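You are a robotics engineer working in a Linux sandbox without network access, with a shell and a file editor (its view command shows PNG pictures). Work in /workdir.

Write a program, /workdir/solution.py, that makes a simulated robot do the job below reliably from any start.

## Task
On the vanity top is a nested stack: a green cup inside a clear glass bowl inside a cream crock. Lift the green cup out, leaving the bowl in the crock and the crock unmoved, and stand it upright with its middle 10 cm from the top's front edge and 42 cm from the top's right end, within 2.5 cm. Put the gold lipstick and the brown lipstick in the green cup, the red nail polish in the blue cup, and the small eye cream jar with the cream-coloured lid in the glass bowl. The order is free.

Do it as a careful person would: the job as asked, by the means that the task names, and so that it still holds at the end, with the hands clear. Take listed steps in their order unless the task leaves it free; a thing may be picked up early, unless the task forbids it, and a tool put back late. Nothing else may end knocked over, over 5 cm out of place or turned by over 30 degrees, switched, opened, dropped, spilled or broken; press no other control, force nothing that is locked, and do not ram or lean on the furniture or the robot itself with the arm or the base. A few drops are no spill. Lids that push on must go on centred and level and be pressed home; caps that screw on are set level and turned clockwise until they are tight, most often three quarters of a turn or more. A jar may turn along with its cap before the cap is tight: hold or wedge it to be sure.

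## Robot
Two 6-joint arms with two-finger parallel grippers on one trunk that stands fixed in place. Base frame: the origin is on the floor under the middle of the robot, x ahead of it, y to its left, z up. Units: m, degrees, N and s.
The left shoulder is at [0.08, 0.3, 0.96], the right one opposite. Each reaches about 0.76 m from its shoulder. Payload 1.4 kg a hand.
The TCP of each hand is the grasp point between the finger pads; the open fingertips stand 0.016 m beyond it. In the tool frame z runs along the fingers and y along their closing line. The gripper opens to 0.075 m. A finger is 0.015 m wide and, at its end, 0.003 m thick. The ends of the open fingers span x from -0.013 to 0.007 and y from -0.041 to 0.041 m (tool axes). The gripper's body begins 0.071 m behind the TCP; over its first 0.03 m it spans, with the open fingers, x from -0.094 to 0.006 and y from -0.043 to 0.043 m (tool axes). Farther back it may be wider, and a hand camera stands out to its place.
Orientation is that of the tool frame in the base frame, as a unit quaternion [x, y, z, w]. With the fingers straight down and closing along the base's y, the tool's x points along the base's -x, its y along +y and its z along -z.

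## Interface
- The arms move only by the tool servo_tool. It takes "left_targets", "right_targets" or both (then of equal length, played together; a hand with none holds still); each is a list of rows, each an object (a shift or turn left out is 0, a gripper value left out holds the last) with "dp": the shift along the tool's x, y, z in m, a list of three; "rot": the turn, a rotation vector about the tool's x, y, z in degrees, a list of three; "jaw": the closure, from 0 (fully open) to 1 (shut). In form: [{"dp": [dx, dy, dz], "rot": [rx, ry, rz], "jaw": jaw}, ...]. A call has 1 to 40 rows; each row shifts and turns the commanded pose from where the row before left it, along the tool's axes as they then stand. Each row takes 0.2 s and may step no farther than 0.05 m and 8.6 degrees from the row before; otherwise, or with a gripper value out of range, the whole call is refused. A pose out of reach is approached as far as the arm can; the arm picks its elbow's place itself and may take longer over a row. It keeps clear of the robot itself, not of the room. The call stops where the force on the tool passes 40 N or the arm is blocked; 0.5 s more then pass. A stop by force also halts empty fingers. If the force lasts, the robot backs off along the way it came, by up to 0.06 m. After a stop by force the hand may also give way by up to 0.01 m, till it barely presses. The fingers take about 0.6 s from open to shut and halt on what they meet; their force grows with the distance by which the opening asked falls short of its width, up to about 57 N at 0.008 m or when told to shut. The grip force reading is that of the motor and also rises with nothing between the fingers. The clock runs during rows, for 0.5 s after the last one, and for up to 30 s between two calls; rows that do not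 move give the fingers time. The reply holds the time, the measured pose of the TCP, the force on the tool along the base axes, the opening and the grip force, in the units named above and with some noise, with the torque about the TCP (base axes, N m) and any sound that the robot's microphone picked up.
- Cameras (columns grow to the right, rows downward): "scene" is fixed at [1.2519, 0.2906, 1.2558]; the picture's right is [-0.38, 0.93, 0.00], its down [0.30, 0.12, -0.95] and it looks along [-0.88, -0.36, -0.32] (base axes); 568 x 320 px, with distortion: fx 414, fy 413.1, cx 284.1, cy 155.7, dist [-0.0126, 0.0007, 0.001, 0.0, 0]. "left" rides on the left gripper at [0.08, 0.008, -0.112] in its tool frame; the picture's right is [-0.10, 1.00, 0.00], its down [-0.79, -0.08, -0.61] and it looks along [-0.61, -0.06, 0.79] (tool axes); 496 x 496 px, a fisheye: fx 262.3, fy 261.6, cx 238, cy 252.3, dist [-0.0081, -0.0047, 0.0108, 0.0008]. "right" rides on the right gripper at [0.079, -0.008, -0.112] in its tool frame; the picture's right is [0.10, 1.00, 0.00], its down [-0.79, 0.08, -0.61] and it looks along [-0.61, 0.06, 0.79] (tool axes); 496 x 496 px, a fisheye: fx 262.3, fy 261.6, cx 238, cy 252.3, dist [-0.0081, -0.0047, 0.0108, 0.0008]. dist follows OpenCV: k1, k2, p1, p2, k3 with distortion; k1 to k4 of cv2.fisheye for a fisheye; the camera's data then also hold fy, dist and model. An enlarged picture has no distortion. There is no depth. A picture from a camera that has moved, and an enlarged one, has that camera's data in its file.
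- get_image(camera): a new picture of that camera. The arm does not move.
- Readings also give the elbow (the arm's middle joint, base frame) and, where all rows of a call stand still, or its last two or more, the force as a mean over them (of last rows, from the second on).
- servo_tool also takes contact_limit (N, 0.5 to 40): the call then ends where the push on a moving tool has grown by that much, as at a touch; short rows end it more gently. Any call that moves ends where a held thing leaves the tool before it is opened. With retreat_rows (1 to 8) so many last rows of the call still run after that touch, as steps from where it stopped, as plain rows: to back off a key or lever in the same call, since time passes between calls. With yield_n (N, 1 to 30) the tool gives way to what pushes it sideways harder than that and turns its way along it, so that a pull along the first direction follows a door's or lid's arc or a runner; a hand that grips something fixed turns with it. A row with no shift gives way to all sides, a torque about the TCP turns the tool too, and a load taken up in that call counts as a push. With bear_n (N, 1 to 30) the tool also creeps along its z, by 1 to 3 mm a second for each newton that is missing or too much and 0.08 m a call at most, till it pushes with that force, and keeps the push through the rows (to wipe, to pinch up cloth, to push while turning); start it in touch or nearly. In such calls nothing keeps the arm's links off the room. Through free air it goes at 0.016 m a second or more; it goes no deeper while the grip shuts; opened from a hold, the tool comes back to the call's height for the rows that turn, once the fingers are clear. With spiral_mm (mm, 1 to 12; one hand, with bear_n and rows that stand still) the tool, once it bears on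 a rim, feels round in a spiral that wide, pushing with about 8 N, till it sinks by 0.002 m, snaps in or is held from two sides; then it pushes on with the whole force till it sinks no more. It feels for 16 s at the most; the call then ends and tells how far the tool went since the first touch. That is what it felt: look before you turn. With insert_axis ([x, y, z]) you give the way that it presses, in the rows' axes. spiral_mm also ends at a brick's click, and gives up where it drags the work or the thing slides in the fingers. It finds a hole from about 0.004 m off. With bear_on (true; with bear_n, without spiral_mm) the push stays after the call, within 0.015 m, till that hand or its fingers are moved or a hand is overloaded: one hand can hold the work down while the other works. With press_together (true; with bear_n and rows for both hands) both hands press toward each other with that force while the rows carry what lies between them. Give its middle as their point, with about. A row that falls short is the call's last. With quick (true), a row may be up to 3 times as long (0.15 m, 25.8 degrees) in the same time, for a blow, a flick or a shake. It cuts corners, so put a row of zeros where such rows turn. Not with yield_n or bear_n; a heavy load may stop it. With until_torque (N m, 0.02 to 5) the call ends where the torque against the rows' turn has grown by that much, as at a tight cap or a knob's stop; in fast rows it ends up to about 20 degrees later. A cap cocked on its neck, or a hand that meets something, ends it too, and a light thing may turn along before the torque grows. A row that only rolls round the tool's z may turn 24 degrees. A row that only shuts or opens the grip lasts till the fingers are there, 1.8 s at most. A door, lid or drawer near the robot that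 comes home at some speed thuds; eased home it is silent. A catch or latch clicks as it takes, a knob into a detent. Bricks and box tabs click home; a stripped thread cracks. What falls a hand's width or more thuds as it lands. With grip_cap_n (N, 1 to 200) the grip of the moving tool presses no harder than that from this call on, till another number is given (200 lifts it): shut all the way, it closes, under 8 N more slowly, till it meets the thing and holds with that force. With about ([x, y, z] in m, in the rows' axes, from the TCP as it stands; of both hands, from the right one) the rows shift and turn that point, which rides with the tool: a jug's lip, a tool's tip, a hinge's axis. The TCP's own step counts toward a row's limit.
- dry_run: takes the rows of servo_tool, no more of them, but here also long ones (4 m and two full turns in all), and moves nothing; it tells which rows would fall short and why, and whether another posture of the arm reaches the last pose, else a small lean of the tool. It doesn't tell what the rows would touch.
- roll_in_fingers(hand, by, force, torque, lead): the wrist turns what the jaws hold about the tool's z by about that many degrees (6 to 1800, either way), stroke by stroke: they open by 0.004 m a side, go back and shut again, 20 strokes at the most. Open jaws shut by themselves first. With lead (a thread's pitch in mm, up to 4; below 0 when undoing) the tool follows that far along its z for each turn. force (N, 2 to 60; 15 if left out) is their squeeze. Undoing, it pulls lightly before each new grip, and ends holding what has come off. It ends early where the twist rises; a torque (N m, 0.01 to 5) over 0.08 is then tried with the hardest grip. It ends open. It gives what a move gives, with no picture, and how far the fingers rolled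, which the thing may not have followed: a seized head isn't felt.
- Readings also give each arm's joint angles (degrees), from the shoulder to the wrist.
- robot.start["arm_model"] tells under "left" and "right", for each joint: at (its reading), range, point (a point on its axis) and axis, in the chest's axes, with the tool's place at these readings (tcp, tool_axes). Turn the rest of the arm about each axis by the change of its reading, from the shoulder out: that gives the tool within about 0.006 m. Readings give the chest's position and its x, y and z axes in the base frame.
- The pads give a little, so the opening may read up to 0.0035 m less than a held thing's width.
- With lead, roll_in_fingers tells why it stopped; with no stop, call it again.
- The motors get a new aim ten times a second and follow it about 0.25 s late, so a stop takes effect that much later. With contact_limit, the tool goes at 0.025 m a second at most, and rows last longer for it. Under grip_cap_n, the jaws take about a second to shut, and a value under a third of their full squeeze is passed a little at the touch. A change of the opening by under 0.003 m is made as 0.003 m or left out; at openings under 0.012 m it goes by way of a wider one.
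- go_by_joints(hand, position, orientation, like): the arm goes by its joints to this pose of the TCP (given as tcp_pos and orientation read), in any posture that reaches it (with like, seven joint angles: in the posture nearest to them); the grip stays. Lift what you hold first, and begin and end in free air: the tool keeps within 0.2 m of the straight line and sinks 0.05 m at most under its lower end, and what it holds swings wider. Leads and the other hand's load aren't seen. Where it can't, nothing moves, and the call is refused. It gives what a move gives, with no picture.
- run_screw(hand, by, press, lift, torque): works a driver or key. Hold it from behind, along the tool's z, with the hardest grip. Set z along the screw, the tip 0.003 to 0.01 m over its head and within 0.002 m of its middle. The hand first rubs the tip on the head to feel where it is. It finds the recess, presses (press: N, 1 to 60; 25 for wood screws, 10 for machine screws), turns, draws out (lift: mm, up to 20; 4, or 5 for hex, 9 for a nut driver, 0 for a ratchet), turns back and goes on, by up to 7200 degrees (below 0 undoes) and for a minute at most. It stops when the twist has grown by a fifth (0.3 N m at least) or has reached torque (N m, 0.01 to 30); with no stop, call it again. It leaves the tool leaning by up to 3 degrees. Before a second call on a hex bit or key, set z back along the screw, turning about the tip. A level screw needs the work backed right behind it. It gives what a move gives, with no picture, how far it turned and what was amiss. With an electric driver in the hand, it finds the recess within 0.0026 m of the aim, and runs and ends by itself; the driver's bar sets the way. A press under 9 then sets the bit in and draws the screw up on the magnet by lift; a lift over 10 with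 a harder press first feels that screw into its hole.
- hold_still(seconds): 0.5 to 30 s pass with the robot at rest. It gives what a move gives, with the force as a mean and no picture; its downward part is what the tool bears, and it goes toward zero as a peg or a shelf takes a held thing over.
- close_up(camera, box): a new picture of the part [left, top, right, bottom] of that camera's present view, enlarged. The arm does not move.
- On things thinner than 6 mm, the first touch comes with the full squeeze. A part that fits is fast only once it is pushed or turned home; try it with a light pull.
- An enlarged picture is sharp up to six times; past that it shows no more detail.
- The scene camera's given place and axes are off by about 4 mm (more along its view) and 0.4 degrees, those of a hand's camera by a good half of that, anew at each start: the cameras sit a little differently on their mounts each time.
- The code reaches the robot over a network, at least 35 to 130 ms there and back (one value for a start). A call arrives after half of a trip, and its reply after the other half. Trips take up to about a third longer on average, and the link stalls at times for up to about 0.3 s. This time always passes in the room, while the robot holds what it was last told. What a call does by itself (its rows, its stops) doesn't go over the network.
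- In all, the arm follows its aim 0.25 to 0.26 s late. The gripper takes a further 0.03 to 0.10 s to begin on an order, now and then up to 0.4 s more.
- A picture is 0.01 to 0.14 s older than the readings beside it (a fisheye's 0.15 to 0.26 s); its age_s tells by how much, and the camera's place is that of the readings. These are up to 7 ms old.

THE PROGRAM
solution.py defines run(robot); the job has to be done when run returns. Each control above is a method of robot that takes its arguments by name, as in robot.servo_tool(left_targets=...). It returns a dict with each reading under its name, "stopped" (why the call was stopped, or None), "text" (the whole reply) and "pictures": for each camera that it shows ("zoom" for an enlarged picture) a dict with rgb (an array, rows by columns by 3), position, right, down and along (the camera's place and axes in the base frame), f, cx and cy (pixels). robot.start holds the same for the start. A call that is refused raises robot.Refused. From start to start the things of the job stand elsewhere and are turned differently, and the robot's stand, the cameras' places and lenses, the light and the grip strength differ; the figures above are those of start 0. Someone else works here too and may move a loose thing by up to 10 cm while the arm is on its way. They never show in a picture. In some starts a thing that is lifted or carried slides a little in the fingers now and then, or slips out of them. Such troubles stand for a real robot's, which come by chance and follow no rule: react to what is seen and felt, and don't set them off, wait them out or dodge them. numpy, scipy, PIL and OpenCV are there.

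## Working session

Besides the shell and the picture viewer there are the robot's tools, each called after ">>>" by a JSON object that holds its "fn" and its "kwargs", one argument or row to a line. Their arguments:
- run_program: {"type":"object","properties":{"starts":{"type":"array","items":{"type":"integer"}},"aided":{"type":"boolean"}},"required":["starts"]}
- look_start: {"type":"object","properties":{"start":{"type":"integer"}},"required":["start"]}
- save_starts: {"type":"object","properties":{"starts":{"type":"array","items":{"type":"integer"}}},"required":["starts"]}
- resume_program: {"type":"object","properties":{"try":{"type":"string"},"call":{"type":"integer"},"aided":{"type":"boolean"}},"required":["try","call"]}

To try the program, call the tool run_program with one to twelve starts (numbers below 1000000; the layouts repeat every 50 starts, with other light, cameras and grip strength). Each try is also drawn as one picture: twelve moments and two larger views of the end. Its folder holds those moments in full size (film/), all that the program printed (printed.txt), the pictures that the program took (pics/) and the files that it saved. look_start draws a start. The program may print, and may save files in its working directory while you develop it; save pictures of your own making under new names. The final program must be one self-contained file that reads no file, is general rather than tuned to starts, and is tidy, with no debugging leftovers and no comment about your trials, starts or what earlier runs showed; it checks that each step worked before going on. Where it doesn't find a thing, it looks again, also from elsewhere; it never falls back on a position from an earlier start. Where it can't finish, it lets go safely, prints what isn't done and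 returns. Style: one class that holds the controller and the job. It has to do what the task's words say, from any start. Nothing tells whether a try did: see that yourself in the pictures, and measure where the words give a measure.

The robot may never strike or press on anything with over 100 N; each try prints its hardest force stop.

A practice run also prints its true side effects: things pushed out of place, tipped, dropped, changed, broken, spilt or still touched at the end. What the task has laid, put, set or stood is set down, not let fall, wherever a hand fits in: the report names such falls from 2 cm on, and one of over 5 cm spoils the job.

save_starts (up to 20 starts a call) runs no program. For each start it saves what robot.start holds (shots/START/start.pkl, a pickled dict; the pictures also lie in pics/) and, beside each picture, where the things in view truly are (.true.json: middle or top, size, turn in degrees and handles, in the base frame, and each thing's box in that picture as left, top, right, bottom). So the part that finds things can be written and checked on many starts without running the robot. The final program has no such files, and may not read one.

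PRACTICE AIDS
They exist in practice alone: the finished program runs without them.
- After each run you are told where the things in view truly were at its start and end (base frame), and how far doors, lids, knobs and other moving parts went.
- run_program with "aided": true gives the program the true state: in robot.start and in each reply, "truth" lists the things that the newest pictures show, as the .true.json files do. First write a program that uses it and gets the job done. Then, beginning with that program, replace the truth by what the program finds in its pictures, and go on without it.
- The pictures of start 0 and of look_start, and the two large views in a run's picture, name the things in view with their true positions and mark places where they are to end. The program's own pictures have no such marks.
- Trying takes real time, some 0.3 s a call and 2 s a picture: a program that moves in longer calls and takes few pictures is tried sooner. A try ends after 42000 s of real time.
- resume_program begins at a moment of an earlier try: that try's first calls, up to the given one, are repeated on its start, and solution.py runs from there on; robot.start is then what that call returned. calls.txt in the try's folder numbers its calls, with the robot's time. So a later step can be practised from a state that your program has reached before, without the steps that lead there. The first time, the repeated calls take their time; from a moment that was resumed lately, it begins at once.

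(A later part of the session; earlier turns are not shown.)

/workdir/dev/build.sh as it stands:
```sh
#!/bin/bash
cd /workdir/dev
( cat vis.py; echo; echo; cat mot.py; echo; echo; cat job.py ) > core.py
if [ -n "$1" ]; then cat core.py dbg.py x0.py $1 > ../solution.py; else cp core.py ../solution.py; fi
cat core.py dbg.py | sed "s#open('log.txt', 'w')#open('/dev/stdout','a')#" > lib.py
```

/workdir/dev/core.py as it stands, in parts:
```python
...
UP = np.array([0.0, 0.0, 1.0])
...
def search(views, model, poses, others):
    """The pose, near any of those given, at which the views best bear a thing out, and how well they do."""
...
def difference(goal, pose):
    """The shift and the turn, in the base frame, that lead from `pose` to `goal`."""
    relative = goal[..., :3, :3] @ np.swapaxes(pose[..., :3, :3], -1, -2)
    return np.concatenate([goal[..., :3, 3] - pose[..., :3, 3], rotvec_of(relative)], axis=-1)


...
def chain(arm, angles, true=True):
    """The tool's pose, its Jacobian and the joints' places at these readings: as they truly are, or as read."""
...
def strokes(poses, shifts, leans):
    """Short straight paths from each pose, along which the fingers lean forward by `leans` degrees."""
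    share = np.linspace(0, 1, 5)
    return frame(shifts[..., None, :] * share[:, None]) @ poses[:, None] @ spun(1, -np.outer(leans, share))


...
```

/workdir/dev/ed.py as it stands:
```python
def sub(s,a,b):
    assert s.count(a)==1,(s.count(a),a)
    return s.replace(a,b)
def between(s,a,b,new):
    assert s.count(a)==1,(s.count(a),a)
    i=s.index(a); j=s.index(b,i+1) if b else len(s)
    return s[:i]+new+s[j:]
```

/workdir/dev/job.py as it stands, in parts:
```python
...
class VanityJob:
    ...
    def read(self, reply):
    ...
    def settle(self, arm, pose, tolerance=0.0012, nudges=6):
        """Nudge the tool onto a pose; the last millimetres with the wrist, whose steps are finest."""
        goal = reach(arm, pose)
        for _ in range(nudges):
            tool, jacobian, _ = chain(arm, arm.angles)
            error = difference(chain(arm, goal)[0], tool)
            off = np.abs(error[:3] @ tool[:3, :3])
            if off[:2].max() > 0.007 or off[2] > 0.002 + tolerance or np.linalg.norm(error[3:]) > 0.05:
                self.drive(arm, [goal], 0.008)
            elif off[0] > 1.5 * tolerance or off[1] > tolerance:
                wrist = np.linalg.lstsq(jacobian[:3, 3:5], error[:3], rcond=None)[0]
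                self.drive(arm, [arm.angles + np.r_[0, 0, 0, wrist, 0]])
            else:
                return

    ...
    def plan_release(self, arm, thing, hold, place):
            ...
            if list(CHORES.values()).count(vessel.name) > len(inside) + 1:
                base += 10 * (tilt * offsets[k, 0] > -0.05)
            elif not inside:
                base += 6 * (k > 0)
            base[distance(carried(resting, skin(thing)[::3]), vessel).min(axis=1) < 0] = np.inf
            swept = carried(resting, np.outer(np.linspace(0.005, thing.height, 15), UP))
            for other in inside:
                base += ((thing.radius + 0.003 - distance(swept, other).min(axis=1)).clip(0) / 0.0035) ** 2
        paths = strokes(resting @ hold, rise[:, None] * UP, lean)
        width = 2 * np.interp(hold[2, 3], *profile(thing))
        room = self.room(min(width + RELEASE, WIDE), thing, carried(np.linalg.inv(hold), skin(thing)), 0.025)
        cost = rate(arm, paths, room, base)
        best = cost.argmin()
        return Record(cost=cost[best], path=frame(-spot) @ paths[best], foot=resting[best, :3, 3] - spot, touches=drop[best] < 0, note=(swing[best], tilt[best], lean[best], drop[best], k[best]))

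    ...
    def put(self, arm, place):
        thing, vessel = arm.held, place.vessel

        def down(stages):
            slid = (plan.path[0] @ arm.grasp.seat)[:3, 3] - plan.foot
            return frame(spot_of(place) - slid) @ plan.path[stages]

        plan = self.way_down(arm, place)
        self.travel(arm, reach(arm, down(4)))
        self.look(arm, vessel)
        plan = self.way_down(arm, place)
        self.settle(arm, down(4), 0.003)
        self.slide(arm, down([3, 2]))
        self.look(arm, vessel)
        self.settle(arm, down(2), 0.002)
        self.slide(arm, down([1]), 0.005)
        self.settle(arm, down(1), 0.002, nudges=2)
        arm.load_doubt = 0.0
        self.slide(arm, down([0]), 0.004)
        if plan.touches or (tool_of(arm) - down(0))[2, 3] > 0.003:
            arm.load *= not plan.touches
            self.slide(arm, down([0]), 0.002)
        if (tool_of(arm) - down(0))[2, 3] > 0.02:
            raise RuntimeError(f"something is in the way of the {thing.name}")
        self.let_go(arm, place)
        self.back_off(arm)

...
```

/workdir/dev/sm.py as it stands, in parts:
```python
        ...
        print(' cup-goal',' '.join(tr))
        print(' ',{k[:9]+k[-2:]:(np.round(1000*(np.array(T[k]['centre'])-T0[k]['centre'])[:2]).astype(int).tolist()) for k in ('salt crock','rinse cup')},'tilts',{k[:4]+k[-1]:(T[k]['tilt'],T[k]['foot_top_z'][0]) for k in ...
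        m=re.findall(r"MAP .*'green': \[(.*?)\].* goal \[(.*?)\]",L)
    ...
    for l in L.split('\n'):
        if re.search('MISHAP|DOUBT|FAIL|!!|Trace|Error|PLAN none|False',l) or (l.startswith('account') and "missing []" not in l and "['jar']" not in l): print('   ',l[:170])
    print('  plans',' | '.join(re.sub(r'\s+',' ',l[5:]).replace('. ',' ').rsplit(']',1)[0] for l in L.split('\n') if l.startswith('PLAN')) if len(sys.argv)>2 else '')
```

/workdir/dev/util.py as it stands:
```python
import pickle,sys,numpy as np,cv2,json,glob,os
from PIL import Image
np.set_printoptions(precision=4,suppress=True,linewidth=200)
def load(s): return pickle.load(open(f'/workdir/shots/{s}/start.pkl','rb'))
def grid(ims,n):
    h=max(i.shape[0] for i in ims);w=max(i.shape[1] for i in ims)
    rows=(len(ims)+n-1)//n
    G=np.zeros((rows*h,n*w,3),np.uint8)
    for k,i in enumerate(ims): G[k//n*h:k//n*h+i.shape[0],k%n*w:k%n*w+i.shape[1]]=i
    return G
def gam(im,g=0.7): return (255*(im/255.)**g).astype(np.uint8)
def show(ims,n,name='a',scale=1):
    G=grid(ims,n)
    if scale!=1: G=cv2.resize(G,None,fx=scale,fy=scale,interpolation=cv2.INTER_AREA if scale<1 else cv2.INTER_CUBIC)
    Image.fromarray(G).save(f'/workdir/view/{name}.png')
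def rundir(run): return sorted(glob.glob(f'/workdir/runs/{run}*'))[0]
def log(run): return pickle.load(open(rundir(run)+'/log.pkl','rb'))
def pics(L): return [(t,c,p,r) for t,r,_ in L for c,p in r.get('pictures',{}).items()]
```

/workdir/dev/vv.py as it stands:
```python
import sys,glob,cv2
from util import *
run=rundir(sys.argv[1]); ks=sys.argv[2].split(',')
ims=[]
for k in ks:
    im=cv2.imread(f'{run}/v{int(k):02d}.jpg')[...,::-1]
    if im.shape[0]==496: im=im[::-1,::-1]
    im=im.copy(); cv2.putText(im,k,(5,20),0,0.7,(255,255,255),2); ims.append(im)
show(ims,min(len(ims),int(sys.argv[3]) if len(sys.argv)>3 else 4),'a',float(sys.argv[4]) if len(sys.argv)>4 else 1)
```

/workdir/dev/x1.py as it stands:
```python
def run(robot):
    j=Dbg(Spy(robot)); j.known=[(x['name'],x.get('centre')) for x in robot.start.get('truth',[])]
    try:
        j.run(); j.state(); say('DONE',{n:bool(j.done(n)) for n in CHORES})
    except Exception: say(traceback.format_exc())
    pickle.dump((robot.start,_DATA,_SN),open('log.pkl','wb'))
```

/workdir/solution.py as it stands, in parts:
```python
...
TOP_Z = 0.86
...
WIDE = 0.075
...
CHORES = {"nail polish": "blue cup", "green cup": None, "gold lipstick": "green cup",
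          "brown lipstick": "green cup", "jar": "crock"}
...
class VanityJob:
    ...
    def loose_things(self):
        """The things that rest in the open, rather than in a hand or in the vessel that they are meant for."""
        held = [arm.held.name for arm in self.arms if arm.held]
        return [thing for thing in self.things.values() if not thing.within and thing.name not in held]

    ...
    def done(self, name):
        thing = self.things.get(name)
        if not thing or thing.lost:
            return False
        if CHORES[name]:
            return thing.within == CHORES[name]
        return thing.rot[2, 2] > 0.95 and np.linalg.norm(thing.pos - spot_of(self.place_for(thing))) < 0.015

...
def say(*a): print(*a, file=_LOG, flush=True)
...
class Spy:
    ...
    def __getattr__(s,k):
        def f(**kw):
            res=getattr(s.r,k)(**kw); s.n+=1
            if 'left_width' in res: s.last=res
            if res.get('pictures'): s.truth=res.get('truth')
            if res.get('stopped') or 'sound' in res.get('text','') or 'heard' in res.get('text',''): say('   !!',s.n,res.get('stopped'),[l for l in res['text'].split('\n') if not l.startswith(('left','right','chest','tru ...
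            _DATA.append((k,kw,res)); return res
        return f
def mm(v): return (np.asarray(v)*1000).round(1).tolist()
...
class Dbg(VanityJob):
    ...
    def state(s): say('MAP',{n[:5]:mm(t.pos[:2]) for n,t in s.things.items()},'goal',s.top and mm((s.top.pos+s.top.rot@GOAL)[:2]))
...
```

```bash
cd /workdir/dev && sed -n '/look 26 /,/look 32 /p' ../runs/019_start11/log.txt | cut -c1-230; cat tr.py; python tr.py 019_start11 "tumbler,lipstick" 104 140
```

```text
look 26 call 104 left  ok crock:0.2/0.79 green:0.6/1.00 ('green cup', [668.0, 111.4]) jump [-1.0, -3.2, 0.9]
   hold 0.9228065418648707 pad [1.8, 61.5] pitch 56.0 y 2.1 centre [686.8, 105.9, 1010.5] w 0.0205
   truth [('lipstick', [0.655, 0.108, 0.923], 18), ('lipstick', [0.684, 0.109, 1.01], 14)]
 way 10.2 [ 0.     0.    12.     0.015  9.   ]
  drive 105 l err(tool) [0.5, 1.0, 1.3] dq [-4.1, -1.0, 2.3, -1.9, -17.0, -7.0] eq [-0.11, 0.31, -0.31, 0.02, -0.06, 0.04] load 0.52 F [6.9, -3.1, 1.3]
 settle 1 [0.5, 1.0, 1.3] [-0.1  0.   0.1]
  drive 106 l err(tool) [-14.6, -1.9, -4.6] dq [0.1, 4.0, -3.8, 5.7, -0.1, -0.2] eq [0.07, -0.84, -0.47, -0.7, -0.25, -0.09] load 0.23 F [-6.4, 2.2, -0.7]
look 27 call 107 left  ok crock:0.5/0.91 green:0.6/0.84 ('green cup', [668.8, 110.7]) jump [0.5, 0.8, 0.6]
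   hold None pad [1.8, 61.5] pitch 56.0 y 2.1 centre [688.0, 105.5, 987.1] w 0.0205
   truth [('lipstick', [0.657, 0.107, 0.923], 19), ('lipstick', [0.685, 0.11, 0.987], 10)]
  drive 108 l err(tool) [-15.4, -0.8, -4.2] dq [0.1, 1.2, -0.0, 1.0, 0.2, 0.1] eq [0.01, -0.72, -0.69, -0.73, -0.02, 0.15] load 0.23 F [0.3, -0.3, 3.8]
  drive 109 l err(tool) [-15.4, 0.1, -1.6] dq [-0.0, 0.7, 0.7, 0.7, 0.0, -0.2] eq [-0.01, -0.61, -0.09, -2.1, 0.06, -0.26] load 0.0 F [-1.1, 0.2, 3.1]
  drive 110 l err(tool) [-16.0, 0.5, -1.0] dq [0.0, 0.6, 0.1, 2.1, -0.1, 0.3] eq [-0.09, -0.35, -0.61, -1.84, -0.05, -0.07] load 0.0 F [-3.5, 1.4, 1.1]
  drive 111 l err(tool) [-16.2, -0.3, -1.5] dq [0.1, 0.3, 0.6, 1.8, 0.0, 0.1] eq [-0.01, -0.2, -1.2, -1.1, -0.02, -0.07] load 0.0 F [-4.4, 1.2, 1.5]
  drive 112 l err(tool) [-16.5, 0.5, -0.5] dq [0.0, 0.2, 1.2, 1.1, 0.0, 0.1] eq [-0.08, 0.0, -1.37, -1.28, -0.03, -0.06] load 0.0 F [2.0, -0.6, 2.7]
  drive 113 l err(tool) [-16.6, -0.0, -0.0] dq [0.1, -0.0, 1.4, 1.3, 0.0, 0.1] eq [-0.04, -0.02, -1.19, -1.63, -0.05, -0.07] load 0.0 F [4.6, -0.6, 3.9]
 settle 6 [-16.6, -0.0, -0.0] [-0.8 -2.7 -0. ]
  drive 114 l err(tool) [-34.9, 0.7, -5.2] dq [0.0, 2.6, -1.5, 4.8, -0.0, -0.0] eq [-0.15, -1.07, -1.7, -2.6, -0.05, -0.08] load 0.0 F [-5.7, 1.6, 1.0]
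  drive 115 l err(tool) [-35.2, -0.1, -2.6] dq [0.1, 1.1, 1.7, 2.6, 0.0, 0.1] eq [-0.05, -1.14, -0.77, -4.29, 0.04, -0.07] load 0.0 F [3.1, -1.1, 5.3]
  drive 116 l err(tool) [-34.9, 0.2, -4.1] dq [0.0, 1.1, 0.8, 4.3, -0.0, 0.1] eq [-0.08, -0.71, -2.26, -2.38, 0.05, -0.07] load 0.0 F [-1.9, 0.3, 4.6]
 settle 2 [-34.9, 0.2, -4.1] [-1.4 -5.1  0.1]
  drive 117 l err(tool) [-52.9, -1.5, -7.3] dq [0.1, 3.6, -1.0, 5.8, -0.1, -0.0] eq [-0.04, -1.66, -2.5, -4.07, -0.27, -0.09] load 0.0 F [-1.8, 0.5, 5.2]
  drive 118 l err(tool) [-53.3, 0.2, -2.2] dq [0.0, 1.7, 2.5, 4.1, 0.3, 0.1] eq [-0.11, -1.27, -2.08, -5.84, 0.12, 0.12] load 0.0 F [0.3, -0.7, 5.0]
MISHAP put call 118 something is in the way of the brown lipstick
  drive 119 l err(tool) [0.8, 0.6, 3.5] dq [-0.2, -13.8, 4.0, 9.8, -0.2, -0.1] eq [-0.03, 1.29, -1.97, 1.16, 0.08, 0.07] load 0.0 F [2.6, -1.9, -0.9]
look 28 call 120 scene  ok crock:1.0/0.99 green:1.0/0.63 blue :0.8/0.93 jar:0.8/0.99 
   truth [('tumbler', [0.664, 0.114, 0.908], 0), ('lipstick', [0.659, 0.106, 0.923], 22), ('lipstick', [0.654, 0.12, 1.066], 10)]
look 29 call 121 left  ok crock:0.5/0.83 green:0.5/0.92  jump [-0.6, -1.2, 0.6]
   hold 0.9034820349352256 pad [1.4, 61.6] pitch 56.1 y 1.8 centre [657.8, 117.5, 1068.5] w 0.0205
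 way 10.0 [15.     0.    12.     0.015  9.   ]
  drive 122 l err(tool) [3.7, 2.7, 2.5] dq [4.0, 4.9, 8.5, -15.8, 17.6, 7.3] eq [-0.33, 0.38, -0.09, 0.25, -0.4, -0.18] load 0.0 F [2.3, 0.0, 1.2]
look 30 call 123 left  ok crock:0.1/0.72 green:0.6/0.89 ('green cup', [668.4, 111.7]) jump [0.8, 1.6, -1.0]
   hold 0.9505960311995257 pad [1.2, 61.5] pitch 56.1 y 1.8 centre [690.8, 116.4, 1001.8] w 0.0205
   truth [('lipstick', [0.66, 0.106, 0.923], 22), ('lipstick', [0.686, 0.119, 1.001], 13)]
 way 9.7 [15.     0.    12.     0.015  9.   ]
  drive 124 l err(tool) [1.8, 1.1, 0.3] dq [0.0, 0.0, 0.0, -1.0, -1.6, 0.0] eq [-0.1, -0.02, 0.23, 0.07, -0.07, 0.1] load 0.0 F [1.1, -0.8, 1.2]
 settle 1 [2.6, 1.2, 4.7] [-0.7  0.1 -1.2]
  drive 125 l err(tool) [-15.9, 2.1, -2.4] dq [0.2, 3.8, -4.2, 6.7, 0.6, 1.5] eq [-0.29, -0.38, -1.17, -0.59, 0.24, -0.18] load 0.0 F [-7.5, 1.7, -0.9]
look 31 call 126 left  ok crock:0.2/0.74 green:0.6/0.86 ('green cup', [669.7, 111.8]) jump [-0.2, -1.7, 0.6]
   hold 0.825919932274849 pad [1.1, 61.7] pitch 56.6 y 1.7 centre [691.3, 111.4, 987.2] w 0.0205
   truth [('tumbler', [0.665, 0.114, 0.908], 1), ('lipstick', [0.661, 0.106, 0.923], 22), ('lipstick', [0.687, 0.114, 0.987], 10)]
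  drive 127 l err(tool) [-15.6, -1.9, -1.2] dq [0.1, 0.9, 0.2, 1.1, -0.2, 0.0] eq [-0.0, -0.92, 0.79, -3.2, 0.14, -0.08] load 0.0 F [1.7, -0.4, 3.6]
  drive 128 l err(tool) [-16.0, -3.5, -0.9] dq [0.0, 0.9, -0.8, 3.2, -0.1, 0.1] eq [0.12, 0.15, -1.72, -1.0, 0.16, -0.05] load 0.0 F [-8.7, 2.8, -1.7]
  drive 129 l err(tool) [-16.6, -1.4, -0.9] dq [-0.1, -0.1, 1.7, 1.0, -0.2, 0.0] eq [-0.1, -0.3, -0.8, -1.79, 0.06, 0.05] load 0.0 F [3.2, -0.8, 1.6]
  drive 130 l err(tool) [-15.7, -3.8, -0.3] dq [0.1, 0.3, 0.8, 1.8, -0.1, -0.0] eq [0.05, -0.23, -0.61, -2.19, -0.17, 0.03] load 0.0 F [-0.3, 0.0, 2.6]
  drive 131 l err(tool) [-15.8, -2.7, 0.8] dq [-0.0, 0.2, 0.6, 2.2, 0.2, -0.0] eq [-0.02, 0.02, -0.95, -2.12, 0.07, 0.14] load 0.0 F [3.2, -1.3, 2.8]
  drive 132 l err(tool) [-15.7, -3.4, 0.3] dq [0.0, -0.0, 1.0, 2.1, -0.1, -0.1] eq [0.01, 0.05, -1.15, -1.82, -0.16, -0.06] load 0.0 F [-0.2, -0.2, 2.3]
 settle 6 [-15.7, -3.4, 0.3] [-1.  -2.7 -0.2]
  drive 133 l err(tool) [-32.7, -2.6, -3.3] dq [-0.2, 2.5, -1.6, 5.0, -0.6, 0.7] eq [-0.17, -0.5, -2.36, -2.26, 0.1, -0.27] load 0.0 F [-3.0, 0.2, 1.6]
  drive 134 l err(tool) [7.2, 1.1, 2.7] dq [0.2, 0.5, 2.4, 2.3, -0.1, 0.3] eq [-0.05, 0.41, 0.23, 0.43, -0.02, 0.12] load 0.0 F [-1.4, 0.6, 0.2]
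  drive 135 l err(tool) [1.1, -0.1, 1.5] dq [0.0, -0.4, -0.2, -0.4, 0.0, -0.1] eq [-0.05, 0.31, -0.26, 0.04, -0.22, -0.1] load 0.0 F [1.6, 0.3, -1.7]
 settle 2 [1.1, -0.1, 1.5] [ 0.   0.1 -0.2]
  drive 136 l err(tool) [0.4, 2.7, 1.0] dq [-0.2, 2.6, -3.1, 3.4, -0.5, 0.7] eq [-0.23, 0.07, 0.04, -0.02, 0.03, -0.05] load 0.0 F [-7.1, 2.8, -1.1]
  jaws 137 0.0285 -> 0.0284 0.1
  drive 138 l err(tool) [2.6, 2.0, 3.2] dq [1.6, -12.1, -0.3, 12.6, 1.3, 0.9] eq [-0.33, -0.16, 1.16, -1.01, -0.5, -0.24] load 0.0 F [0.1, 0.9, -2.2]
  drive 139 l err(tool) [-0.8, 3.5, -0.8] dq [-7.7, -3.9, -15.3, 17.3, -29.2, -69.0] eq [-0.24, 0.64, -1.53, 0.42, -0.31, 0.06] load 0.0 F [-1.5, -0.9, -1.4]
  jaws 140 0.075 -> 0.0749 0.1
look 32 call 141 left  ok crock:1.0/0.75 green:0.6/0.77 blue :1.0/1.00 jar:0.5/0.85  jump [-1.7, 2.0, 5.3]
from util import *
run,name,a,b=sys.argv[1],sys.argv[2].split(','),int(sys.argv[3]),int(sys.argv[4])
st,D,SN=log(run)
for i,(k,kw,r) in enumerate(D):
    if a<=i+1<=b and 'left_width' in r:
        h='left' if 'left_targets' in kw or kw.get('hand')=='left' else 'right'
        print(i+1,h[0],r[h+'_width'],[(t['name'][:8],t['centre'],t['tilt'],t['foot_top_z'][0]) for t in r.get('truth') or [] if any(t['name']==n for n in name)])
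105 l 0.0205 [('tumbler', [0.665, 0.115, 0.908], 0, 0.86), ('lipstick', [0.655, 0.107, 0.923], 18, 0.887), ('lipstick', [0.686, 0.11, 1.005], 13, 0.97)]
106 l 0.0205 [('tumbler', [0.665, 0.115, 0.908], 0, 0.86), ('lipstick', [0.657, 0.107, 0.923], 19, 0.887), ('lipstick', [0.685, 0.11, 0.987], 10, 0.952)]
108 l 0.0205 [('tumbler', [0.666, 0.115, 0.908], 1, 0.86), ('lipstick', [0.658, 0.106, 0.924], 20, 0.888), ('lipstick', [0.686, 0.109, 0.986], 10, 0.952)]
109 l 0.0205 [('tumbler', [0.668, 0.114, 0.909], 3, 0.859), ('lipstick', [0.661, 0.106, 0.925], 20, 0.889), ('lipstick', [0.689, 0.109, 0.986], 11, 0.952)]
110 l 0.0205 [('tumbler', [0.668, 0.114, 0.909], 4, 0.859), ('lipstick', [0.662, 0.105, 0.925], 22, 0.889), ('lipstick', [0.69, 0.109, 0.986], 11, 0.951)]
111 l 0.0205 [('tumbler', [0.668, 0.114, 0.909], 3, 0.859), ('lipstick', [0.662, 0.106, 0.925], 22, 0.889), ('lipstick', [0.689, 0.109, 0.986], 10, 0.952)]
112 l 0.0205 [('tumbler', [0.669, 0.114, 0.909], 4, 0.859), ('lipstick', [0.663, 0.105, 0.925], 22, 0.889), ('lipstick', [0.69, 0.109, 0.986], 10, 0.952)]
113 l 0.0205 [('tumbler', [0.669, 0.114, 0.909], 4, 0.859), ('lipstick', [0.663, 0.105, 0.925], 22, 0.889), ('lipstick', [0.691, 0.108, 0.986], 11, 0.951)]
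114 l 0.0205 [('tumbler', [0.667, 0.114, 0.908], 2, 0.86), ('lipstick', [0.661, 0.105, 0.924], 22, 0.888), ('lipstick', [0.694, 0.108, 0.987], 10, 0.953)]
115 l 0.0205 [('tumbler', [0.669, 0.114, 0.909], 4, 0.859), ('lipstick', [0.663, 0.105, 0.925], 23, 0.889), ('lipstick', [0.697, 0.107, 0.987], 11, 0.953)]
116 l 0.0205 [('tumbler', [0.668, 0.114, 0.909], 3, 0.86), ('lipstick', [0.662, 0.105, 0.924], 22, 0.888), ('lipstick', [0.695, 0.107, 0.987], 10, 0.953)]
117 l 0.0205 [('tumbler', [0.669, 0.114, 0.909], 4, 0.859), ('lipstick', [0.663, 0.105, 0.925], 22, 0.889), ('lipstick', [0.7, 0.105, 0.988], 10, 0.953)]
118 l 0.0205 [('tumbler', [0.673, 0.113, 0.911], 8, 0.859), ('lipstick', [0.669, 0.104, 0.926], 25, 0.891), ('lipstick', [0.705, 0.105, 0.986], 11, 0.952)]
119 l 0.0205 [('tumbler', [0.664, 0.114, 0.908], 0, 0.86), ('lipstick', [0.659, 0.106, 0.923], 22, 0.887), ('lipstick', [0.654, 0.12, 1.066], 10, 1.032)]
122 l 0.0205 [('tumbler', [0.664, 0.114, 0.908], 0, 0.86), ('lipstick', [0.66, 0.106, 0.923], 22, 0.887), ('lipstick', [0.686, 0.119, 1.001], 13, 0.966)]
124 l 0.0205 [('tumbler', [0.664, 0.114, 0.908], 0, 0.86), ('lipstick', [0.66, 0.106, 0.922], 22, 0.887), ('lipstick', [0.688, 0.113, 1.002], 14, 0.967)]
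125 l 0.0205 [('tumbler', [0.665, 0.114, 0.908], 1, 0.86), ('lipstick', [0.661, 0.106, 0.923], 22, 0.887), ('lipstick', [0.687, 0.114, 0.987], 10, 0.952)]
127 l 0.0205 [('tumbler', [0.668, 0.114, 0.909], 4, 0.859), ('lipstick', [0.665, 0.106, 0.924], 25, 0.889), ('lipstick', [0.69, 0.112, 0.986], 11, 0.951)]
128 l 0.0205 [('tumbler', [0.668, 0.114, 0.909], 4, 0.859), ('lipstick', [0.666, 0.105, 0.924], 26, 0.889), ('lipstick', [0.691, 0.112, 0.986], 10, 0.952)]
129 l 0.0205 [('tumbler', [0.668, 0.113, 0.909], 4, 0.859), ('lipstick', [0.667, 0.105, 0.924], 26, 0.889), ('lipstick', [0.691, 0.112, 0.986], 11, 0.951)]
130 l 0.0205 [('tumbler', [0.669, 0.113, 0.91], 5, 0.859), ('lipstick', [0.668, 0.104, 0.924], 27, 0.889), ('lipstick', [0.691, 0.11, 0.986], 11, 0.951)]
131 l 0.0205 [('tumbler', [0.669, 0.112, 0.91], 5, 0.859), ('lipstick', [0.669, 0.104, 0.924], 28, 0.89), ('lipstick', [0.692, 0.11, 0.985], 11, 0.951)]
132 l 0.0205 [('tumbler', [0.669, 0.112, 0.91], 5, 0.859), ('lipstick', [0.669, 0.104, 0.924], 29, 0.889), ('lipstick', [0.692, 0.11, 0.985], 11, 0.951)]
133 l 0.0205 [('tumbler', [0.671, 0.112, 0.911], 7, 0.859), ('lipstick', [0.672, 0.104, 0.925], 31, 0.891), ('lipstick', [0.696, 0.11, 0.985], 10, 0.95)]
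134 l 0.0205 [('tumbler', [0.667, 0.113, 0.908], 0, 0.86), ('lipstick', [0.664, 0.105, 0.922], 23, 0.886), ('lipstick', [0.68, 0.116, 0.945], 4, 0.911)]
135 l 0.0205 [('tumbler', [0.667, 0.113, 0.908], 0, 0.86), ('lipstick', [0.664, 0.105, 0.922], 23, 0.886), ('lipstick', [0.682, 0.115, 0.949], 5, 0.916)]
136 l 0.0205 [('tumbler', [0.667, 0.113, 0.908], 0, 0.86), ('lipstick', [0.664, 0.105, 0.921], 23, 0.886), ('lipstick', [0.681, 0.117, 0.934], 2, 0.9)]
137 l 0.0284 [('tumbler', [0.672, 0.108, 0.908], 0, 0.86), ('lipstick', [0.67, 0.1, 0.921], 23, 0.885), ('lipstick', [0.682, 0.117, 0.928], 10, 0.893)]
138 l 0.0284 [('tumbler', [0.672, 0.108, 0.908], 0, 0.86), ('lipstick', [0.67, 0.1, 0.921], 23, 0.885), ('lipstick', [0.678, 0.121, 0.927], 21, 0.891)]
139 l 0.0284 [('tumbler', [0.672, 0.108, 0.908], 0, 0.86), ('lipstick', [0.67, 0.1, 0.921], 23, 0.885), ('lipstick', [0.677, 0.121, 0.926], 22, 0.89)]
140 l 0.0749 [('tumbler', [0.672, 0.108, 0.908], 0, 0.86), ('lipstick', [0.67, 0.1, 0.921], 23, 0.885), ('lipstick', [0.677, 0.121, 0.926], 22, 0.89)]
```

```bash
cd /workdir/dev && python vv.py 019_start11 26,27,30,31,32 3 1
```

```text
(no output)
```

View /workdir/dev/../view/a.png

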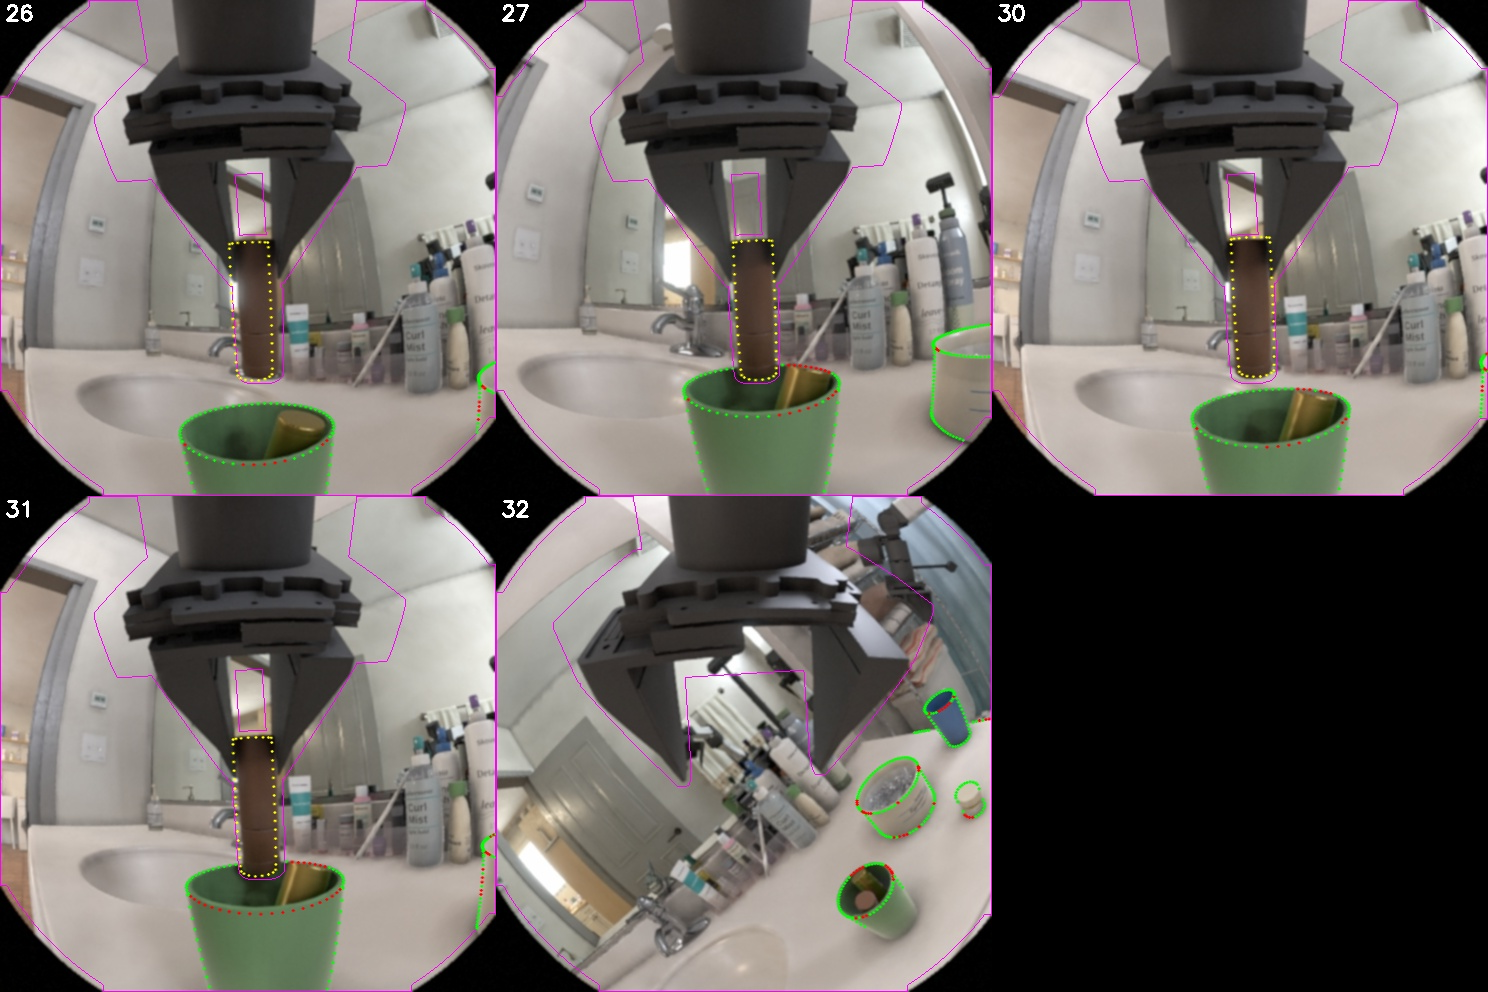

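```bash
cd /workdir/dev && cat > /tmp/e.py <<'E'
import glob,re,numpy as np
# errors in consecutive drives inside settles
for f in sorted(glob.glob('/workdir/runs/01[89]*/log.txt')):
    L=open(f).read().split('\n'); errs=[]
    for l in L:
        if l.startswith('  drive'): errs.append(np.linalg.norm(eval(re.search(r'err\(tool\) (\[.*?\])',l).group(1))))
        if l.startswith(' settle'):
            n=int(l.split()[1]); seq=errs[-n-1:]
            if max(seq)>7 and n>0: print(f[14:26],np.round(seq,1))
E
python /tmp/e.py
```

```text
018_start1/l [7.2 6.7 2.5]
018_start1/l [7.6 2.8 3.6]
018_start1/l [9.2 7.2 2.5]
018_start1/l [11.6  7.4  1.3]
018_start1/l [11.3  5.   4.6]
018_start18/ [7.7 1.4]
018_start18/ [10.4  4.9  2.3]
018_start2/l [7.6 1.3]
018_start2/l [7.9 2.2]
018_start2/l [12.5  8.1  7.4]
018_start3/l [10.9  5.6  1.7]
019_start11/ [7.5 8.4 3.1]
019_start11/ [8.6 6.9 1.5 7.6 1.3 8.8 1.3]
019_start11/ [15.4 16.  15.5 16.  16.3 16.5 16.6]
019_start11/ [35.3 35.3 35.1]
019_start11/ [16.2 15.8 16.4 16.7 16.2 16.  16.1]
019_start11/ [33.   7.8  1.9]
019_start4/l [8.7 5.6 1.6]
019_start7/l [8.3 6.3 1.9]
019_start9/l [6.7 7.3 1.3]
```

```bash
cd /workdir/dev && cat p1.py; grep -v "^  drive\|^ settle" ../runs/019_start4/log.txt | sed -n '/PLAN green/,/PLAN gold/p' | cut -c1-260; grep -h "within gold" ../runs/019*/log.txt
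```

```text
from lib import *
from util import load
import os,sys,json,glob
for s in map(int,sys.argv[1:]):
    st=load(s); j=VanityJob(Record(start=st)); T,top=true_things(json.load(open(glob.glob(f'/workdir/shots/{s}/pics/*scene.true.json')[0]))['things'])
    j.top=top
    for t in T.values(): j.enter(t,on_top(0.002))
    print('start',s,mm(T['crock'].pos),mm(T['blue cup'].pos))
    for n in CHORES:
        t0=time.time(); th=j.things[n]; pl=j.place_for(th)
        try:
            p=j.plan_grasp(th,pl); q=solve(p.arm,np.r_[frame(th.pos)@p.inward[[0]],frame(th.pos)@p.upward[[-1]],frame(spot_of(pl))@p.release.path[[4,0]]])[0]
            print('  ',n,p.arm.name,round(p.cost,1),np.array(p.note),round(p.release.cost,1),np.hstack(p.release.note),'elbow',np.degrees(q[:,2]).round(),round(time.time()-t0,1),'s')
            th.pos=spot_of(pl)+p.release.foot*[1,1,0]; R=(p.release.path[0]@np.linalg.inv(p.hold))[:3,:3]; ax=unit(R[:,2]*[1,1,0]); th.rot=pointing(unit(ax*(0.0227-ax@p.release.foot)+0.068*UP)) if n=='gold lipstick' else th.rot; th.pos=spot_of(pl)+0.013*ax*-1 if n=='gold lipstick' and os.environ.get('X') else th.pos; th.rot=pointing(unit(ax*0.035+0.063*UP)) if n=='gold lipstick' and os.environ.get('X') else th.rot
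        except RuntimeError as e: print('  ',e); th.pos=spot_of(pl)
        if pl.vessel: th.within=pl.vessel.name; th.seat=np.linalg.inv(pose_of(pl.vessel))@pose_of(th)
PLAN green cup right 4.5 [70.     0.077 14.     0.   ] 3.6 [15.     0.    12.    -0.003  0.   ] 1.6 s
  jaws 38 0.075 -> 0.075 0.1
 lens right [-1.9, 2.3, 3.4]
look 11 call 40 right  ok crock:1.0/0.84 green:0.4/1.00 gold :0.4/0.98 jar:0.4/0.98 ('green cup', [628.9, -105.6]) jump [1.5, 0.0, -1.5]
look 12 call 42 right  ok crock:1.0/0.98 green:0.4/0.84 gold :0.2/0.84 jar:0.1/0.99 ('green cup', [629.6, -105.5]) jump [0.6, 0.2, -0.8]
  jaws 44 0.0 -> 0.068 23.0
look 13 call 47 right  ok crock:0.5/0.87  jump [-1.1, 1.3, -2.7]
   hold 0.9482649993516709 pad [1.2, 77.9] pitch 70.5 y -1.3 centre [625.9, -106.3, 993.1] w 0.068
   truth [('tumbler', [0.637, -0.099, 0.993], 2)]
 way 3.3 [15.     0.    12.    -0.003  0.   ]
look 14 call 49 right  FAIL gold :0.2/0.21  jump [0.0, 0.0, 0.0]
   hold 0.912600265768862 pad [0.7, 78.0] pitch 71.6 y -0.7 centre [657.4, 115.0, 944.7] w 0.068
   truth [('tumbler', [0.669, 0.117, 0.942], 15)]
 way 3.1 [15.     0.     0.    -0.003  0.   ]
look 15 call 53 right  ok gold :0.3/0.89  jump [1.0, -1.6, -4.1]
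   hold None pad [0.7, 78.0] pitch 71.6 y -0.7 centre [656.1, 108.6, 909.3] w 0.068
   truth [('tumbler', [0.663, 0.111, 0.909], 2)]
  jaws 60 0.075 -> 0.075 0.0
look 16 call 63 right  ok crock:0.5/0.88 green:0.6/1.00 gold :0.4/1.00 brown:0.5/0.89 jar:0.4/0.87  jump [-1.0, -3.1, 4.7]
   truth [('tumbler', [0.66, 0.112, 0.908], 0)]
MAP {'crock': [628.3, -107.0], 'green': [655.5, 110.2], 'blue ': [463.0, -200.8], 'nail ': [463.8, -200.9], 'gold ': [557.6, 52.5], 'brown': [434.5, -68.7], 'jar': [514.0, -18.0]} goal [653.6, 109.2]
PLAN gold lipstick left 2.3 [50.     0.061  1.     0.   ] 8.4 [0.    7.    0.    0.015 5.   ] 8.3 s
  within gold lipstick [-8.4, 1.8, 27.0] [-3.1, -21.5, 66.6]
  within gold lipstick [-8.0, 3.1, 27.0] [-4.8, -24.2, 65.5]
  within gold lipstick [-8.7, 2.4, 27.0] [25.9, -15.9, 63.1]
  within gold lipstick [-8.5, 2.8, 27.0] [22.7, -21.3, 62.7]
  within gold lipstick [-7.7, 2.4, 27.0] [-10.0, 5.6, 69.1]
  within gold lipstick [-8.2, 2.8, 27.0] [-9.5, 2.8, 69.3]
```

```bash
cd /workdir/dev && cat > /tmp/e.py <<'E'
import sys; sys.path.insert(0,'/workdir/dev')
from ed import *
s=open('job.py').read()
s=sub(s,"paths = strokes(resting @ hold, rise[:, None] * UP, lean)","paths = strokes(resting, rise[:, None] * UP, lean) @ hold")
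s=sub(s,"""        for _ in range(nudges):
            tool, jacobian, _ = chain(arm, arm.angles)
            error = difference(chain(arm, goal)[0], tool)
            off = np.abs(error[:3] @ tool[:3, :3])
            if off[:2].max()""","""        for nudge in range(nudges):
            tool, jacobian, _ = chain(arm, arm.angles)
            error = difference(chain(arm, goal)[0], tool)
            off = np.abs(error[:3] @ tool[:3, :3])
            if nudge > 1 and off.max() > 0.012:
                raise RuntimeError(f"something is in the way of the {arm.name} hand")
            if off[:2].max()""")
s=sub(s,"self.settle(arm, down(1), 0.002, nudges=2)","self.settle(arm, down(1), 0.002, nudges=3)")
open('job.py','w').write(s)
E
python /tmp/e.py && ./build.sh x1.py && python p1.py 0 1 2 10 && X=1 python p1.py 0 2 10 | grep brown
```

```text
start 0 [636.0, -99.0, 860.0] [512.0, -192.0, 860.0]
   nail polish right 0.6 [18.     0.058  1.     0.   ] 6.7 [ 0.    0.   12.    0.01  0.  ] elbow [99. 94. 66. 65.] 5.5 s
   green cup left 8.6 [66.     0.077 15.    10.   ] 0.5 [ 0.     0.     0.    -0.003  0.   ] elbow [45. 50. 81. 85.] 1.6 s
   gold lipstick left 2.3 [50.     0.061  1.     0.   ] 8.4 [0.    7.    0.    0.015 5.   ] elbow [88. 84. 56. 72.] 6.5 s
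   brown lipstick left 2.5 [54.     0.061  2.     0.   ] 6.5 [0.   7.   0.   0.01 9.  ] elbow [104. 100.  54.  71.] 8.9 s
   jar right 1.8 [42.    0.03  2.    0.  ] 4.0 [-15.      0.     12.      0.004   0.   ] elbow [86. 82. 66. 49.] 3.1 s
start 1 [672.0, -64.0, 860.0] [523.0, -183.0, 860.0]
   nail polish right 0.7 [18.     0.058  1.     0.   ] 6.8 [ 0.    0.   12.    0.01  0.  ] elbow [84. 79. 61. 59.] 5.3 s
   green cup left 11.5 [66.     0.077 11.    10.   ] 0.6 [ 0.     0.     0.    -0.003  0.   ] elbow [38. 45. 70. 75.] 1.3 s
   gold lipstick left 2.4 [54.     0.061  1.     0.   ] 8.7 [0.    7.    0.    0.015 5.   ] elbow [88. 85. 52. 69.] 4.9 s
   brown lipstick left 2.3 [50.     0.061  2.     0.   ] 7.3 [ 0.    7.   12.    0.01  9.  ] elbow [97. 94. 66. 49.] 7.9 s
   jar right 2.0 [50.    0.03  2.    0.  ] 6.7 [-15.     0.    12.     0.01   0.  ] elbow [80. 77. 60. 37.] 2.3 s
start 2 [601.0, -134.0, 860.0] [469.0, -234.0, 860.0]
   nail polish right 0.8 [18.     0.058  1.     0.   ] 6.2 [0.   0.   0.   0.01 0.  ] elbow [111. 106.  56.  84.] 5.0 s
   green cup right 3.7 [62.     0.077 12.     0.   ] 2.1 [15.     0.     0.    -0.003  0.   ] elbow [99. 86. 43. 51.] 1.7 s
   gold lipstick left 2.2 [46.     0.061  1.     0.   ] 8.2 [0.    7.    0.    0.015 5.   ] elbow [87. 83. 57. 74.] 7.6 s
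   brown lipstick left 2.3 [50.     0.061  1.     0.   ] 6.0 [0.   7.   0.   0.01 9.  ] elbow [98. 95. 56. 73.] 9.4 s
   jar right 1.7 [38.    0.03  0.    0.  ] 2.7 [-15.      0.      0.      0.004   0.   ] elbow [96. 92. 45. 64.] 3.6 s
start 10 [707.0, -28.0, 860.0] [571.0, -141.0, 860.0]
   nail polish right 1.0 [38.     0.058  2.     0.   ] 8.3 [ 0.   -7.   12.    0.01  0.  ] elbow [99. 95. 63. 57.] 4.6 s
   green cup left 17.6 [78.     0.077 32.    10.   ] 10.4 [ 0.    -6.     0.    -0.003  0.   ] elbow [28. 34. 63. 67.] 1.0 s
   gold lipstick left 2.7 [58.     0.061  2.     0.   ] 9.3 [0.    7.    0.    0.015 5.   ] elbow [86. 83. 46. 63.] 3.5 s
   brown lipstick left 2.5 [54.     0.061  2.     0.   ] 8.5 [ 0.    7.   12.    0.01  9.  ] elbow [100.  97.  60.  40.] 7.1 s
   jar right 2.9 [54.    0.03  1.    0.  ] 12.2 [-15.      7.     12.      0.015   0.   ] elbow [66. 63. 58. 36.] 1.9 s
   brown lipstick left 1.6 [54.     0.052  2.     0.   ] 19.2 [0.    7.    0.    0.022 9.   ] elbow [105. 102.  56.  70.] 9.9 s
   brown lipstick left 1.6 [54.     0.052  1.     0.   ] 19.0 [0.    7.    0.    0.022 9.   ] elbow [105. 101.  67.  79.] 10.2 s
   brown lipstick left 2.0 [58.     0.052  2.     0.   ] 20.4 [ 0.     7.    12.     0.022  9.   ] elbow [106. 103.  67.  50.] 7.1 s
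```

```bash
cd /workdir/dev && cat > x3.py <<'E'
EVENTS=EVENTS_LIST
class Spy2(Spy):
    drop=None
    def servo_tool(s,**kw):
        f=Spy.__getattr__(s,'servo_tool')
        if s.drop is not None and 'grip_cap_n' not in kw:
            s.drop[0]-=1
            if s.drop[0]<0:
                k=[k for k in kw if k.endswith('targets')][0]; n=max(1,int(len(kw[k])*s.drop[1])); s.drop=None
                f(**{k:kw[k][:n]}); w=s.last[k.split('_')[0]+'_width']
                f(**{k:[{'jaw':max(0,1-(w+0.006)/WIDE)},{},{}]}); r=dict(f(**{k:[{'jaw':1.0}]+[{}]*6}))
                say('EVENT dropped at call',s.n); r['stopped']='the held thing left the tool'; return r
        return f(**kw)
class Fuzz(Dbg):
    def fake_move(s,name):
        t=s.things[name]; group=[t]+([s.things['crock']] if name=='green cup' and not s.done(name) and t.pos[2]>TOP_Z+0.005 else [])
        rad=max(g.radius for g in group)
        for _ in range(500):
            a=s.rng.uniform(0,6.28); d=s.rng.uniform(0.025,0.1)*np.array([np.cos(a),np.sin(a),0]); p=t.pos+d; loc=(p-s.top.pos)@s.top.rot
            if not(rad+0.01<loc[0]<0.27 and rad+0.01<loc[1]<0.45): continue
            if all(np.linalg.norm((p-o.pos)[:2])>rad+o.radius+0.025 for o in s.loose_things() if not any(o is g for g in group)): break
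        else: return
        for g in group: g.pos=g.pos+d
        say('EVENT believed',name,'shifted by',mm(d))
    def take(s,e):
        if e in s.events: s.events.remove(e); return True
    def carry(s,t):
        global GOAL
        if s.take('move '+t.name): s.fake_move(t.name)
        if t.name=='green cup' and any(e.startswith('cup') for e in s.events) and not hasattr(s,'true_goal'):
            s.true_goal=GOAL; GOAL=GOAL+[s.rng.uniform(-0.03,0.03),-s.rng.uniform(0.03,0.06),0]; say('EVENT false goal',GOAL)
        super().carry(t)
    def pick(s,plan):
        global GOAL
        n=plan.thing.name
        super().pick(plan)
        if s.take('drop '+n): s.robot.drop=[0,s.rng.uniform(0.05,0.6)]
        if s.take('vessel '+n): s.fake_move(CHORES[n])
        if s.take('cup '+n):
            GOAL=s.true_goal; s.things['green cup'].pos=s.top.pos+s.top.rot@GOAL; say('EVENT cup believed at the true goal')
def run(robot):
    j=Fuzz(Spy2(robot)); j.known=[(x['name'],x.get('centre')) for x in robot.start.get('truth',[])]
    seed=int(robot.start['pictures']['scene']['rgb'].astype(np.int64).sum()); j.rng=np.random.default_rng(seed)
    blue=[x for x in robot.start['truth'] if x['name']=='rinse cup'][0]
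    j.events=list(EVENTS[ORDER.index(round(blue['centre'][0]*1000)*1000+round(-blue['centre'][1]*1000))%len(EVENTS)]); say('EVENTS',j.events)
    try:
        j.run(); j.state(); say('DONE',{n:bool(j.done(n)) for n in CHORES})
    except Exception: say(traceback.format_exc())
    pickle.dump((robot.start,_DATA,_SN),open('log.pkl','wb'))
E
cat > fz.py <<'E'
# usage: fz.py "start:event,event" ...
import sys,json,glob,subprocess
order=[];ev=[]
for a in sys.argv[1:]:
    s,e=a.split(':'); T=json.load(open(glob.glob(f'/workdir/shots/{int(s)%50}/pics/*scene.true.json')[0]))['things']
    b=[x for x in T if x['name']=='rinse cup'][0]['centre']; order.append(round(b[0]*1000)*1000+round(-b[1]*1000)); ev.append([x for x in e.split(',') if x])
assert len(set(order))==len(order)
open('x4.py','w').write(f'ORDER={order}\n'+open('x3.py').read().replace('EVENTS_LIST',repr(ev)))
subprocess.run(['./build.sh','x4.py']); print(order)
E
sed -i "s/MISHAP|DOUBT/EVENT|MISHAP|DOUBT/" sm.py
python fz.py "12:move nail polish,drop gold lipstick,move jar" "14:vessel nail polish,move green cup,drop jar" "15:drop nail polish,cup brown lipstick" "16:move gold lipstick,drop brown lipstick,vessel jar" && python -c "import ast;ast.parse(open('../solution.py').read())"
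```

```text
[477220, 480210, 503187, 518190]
```

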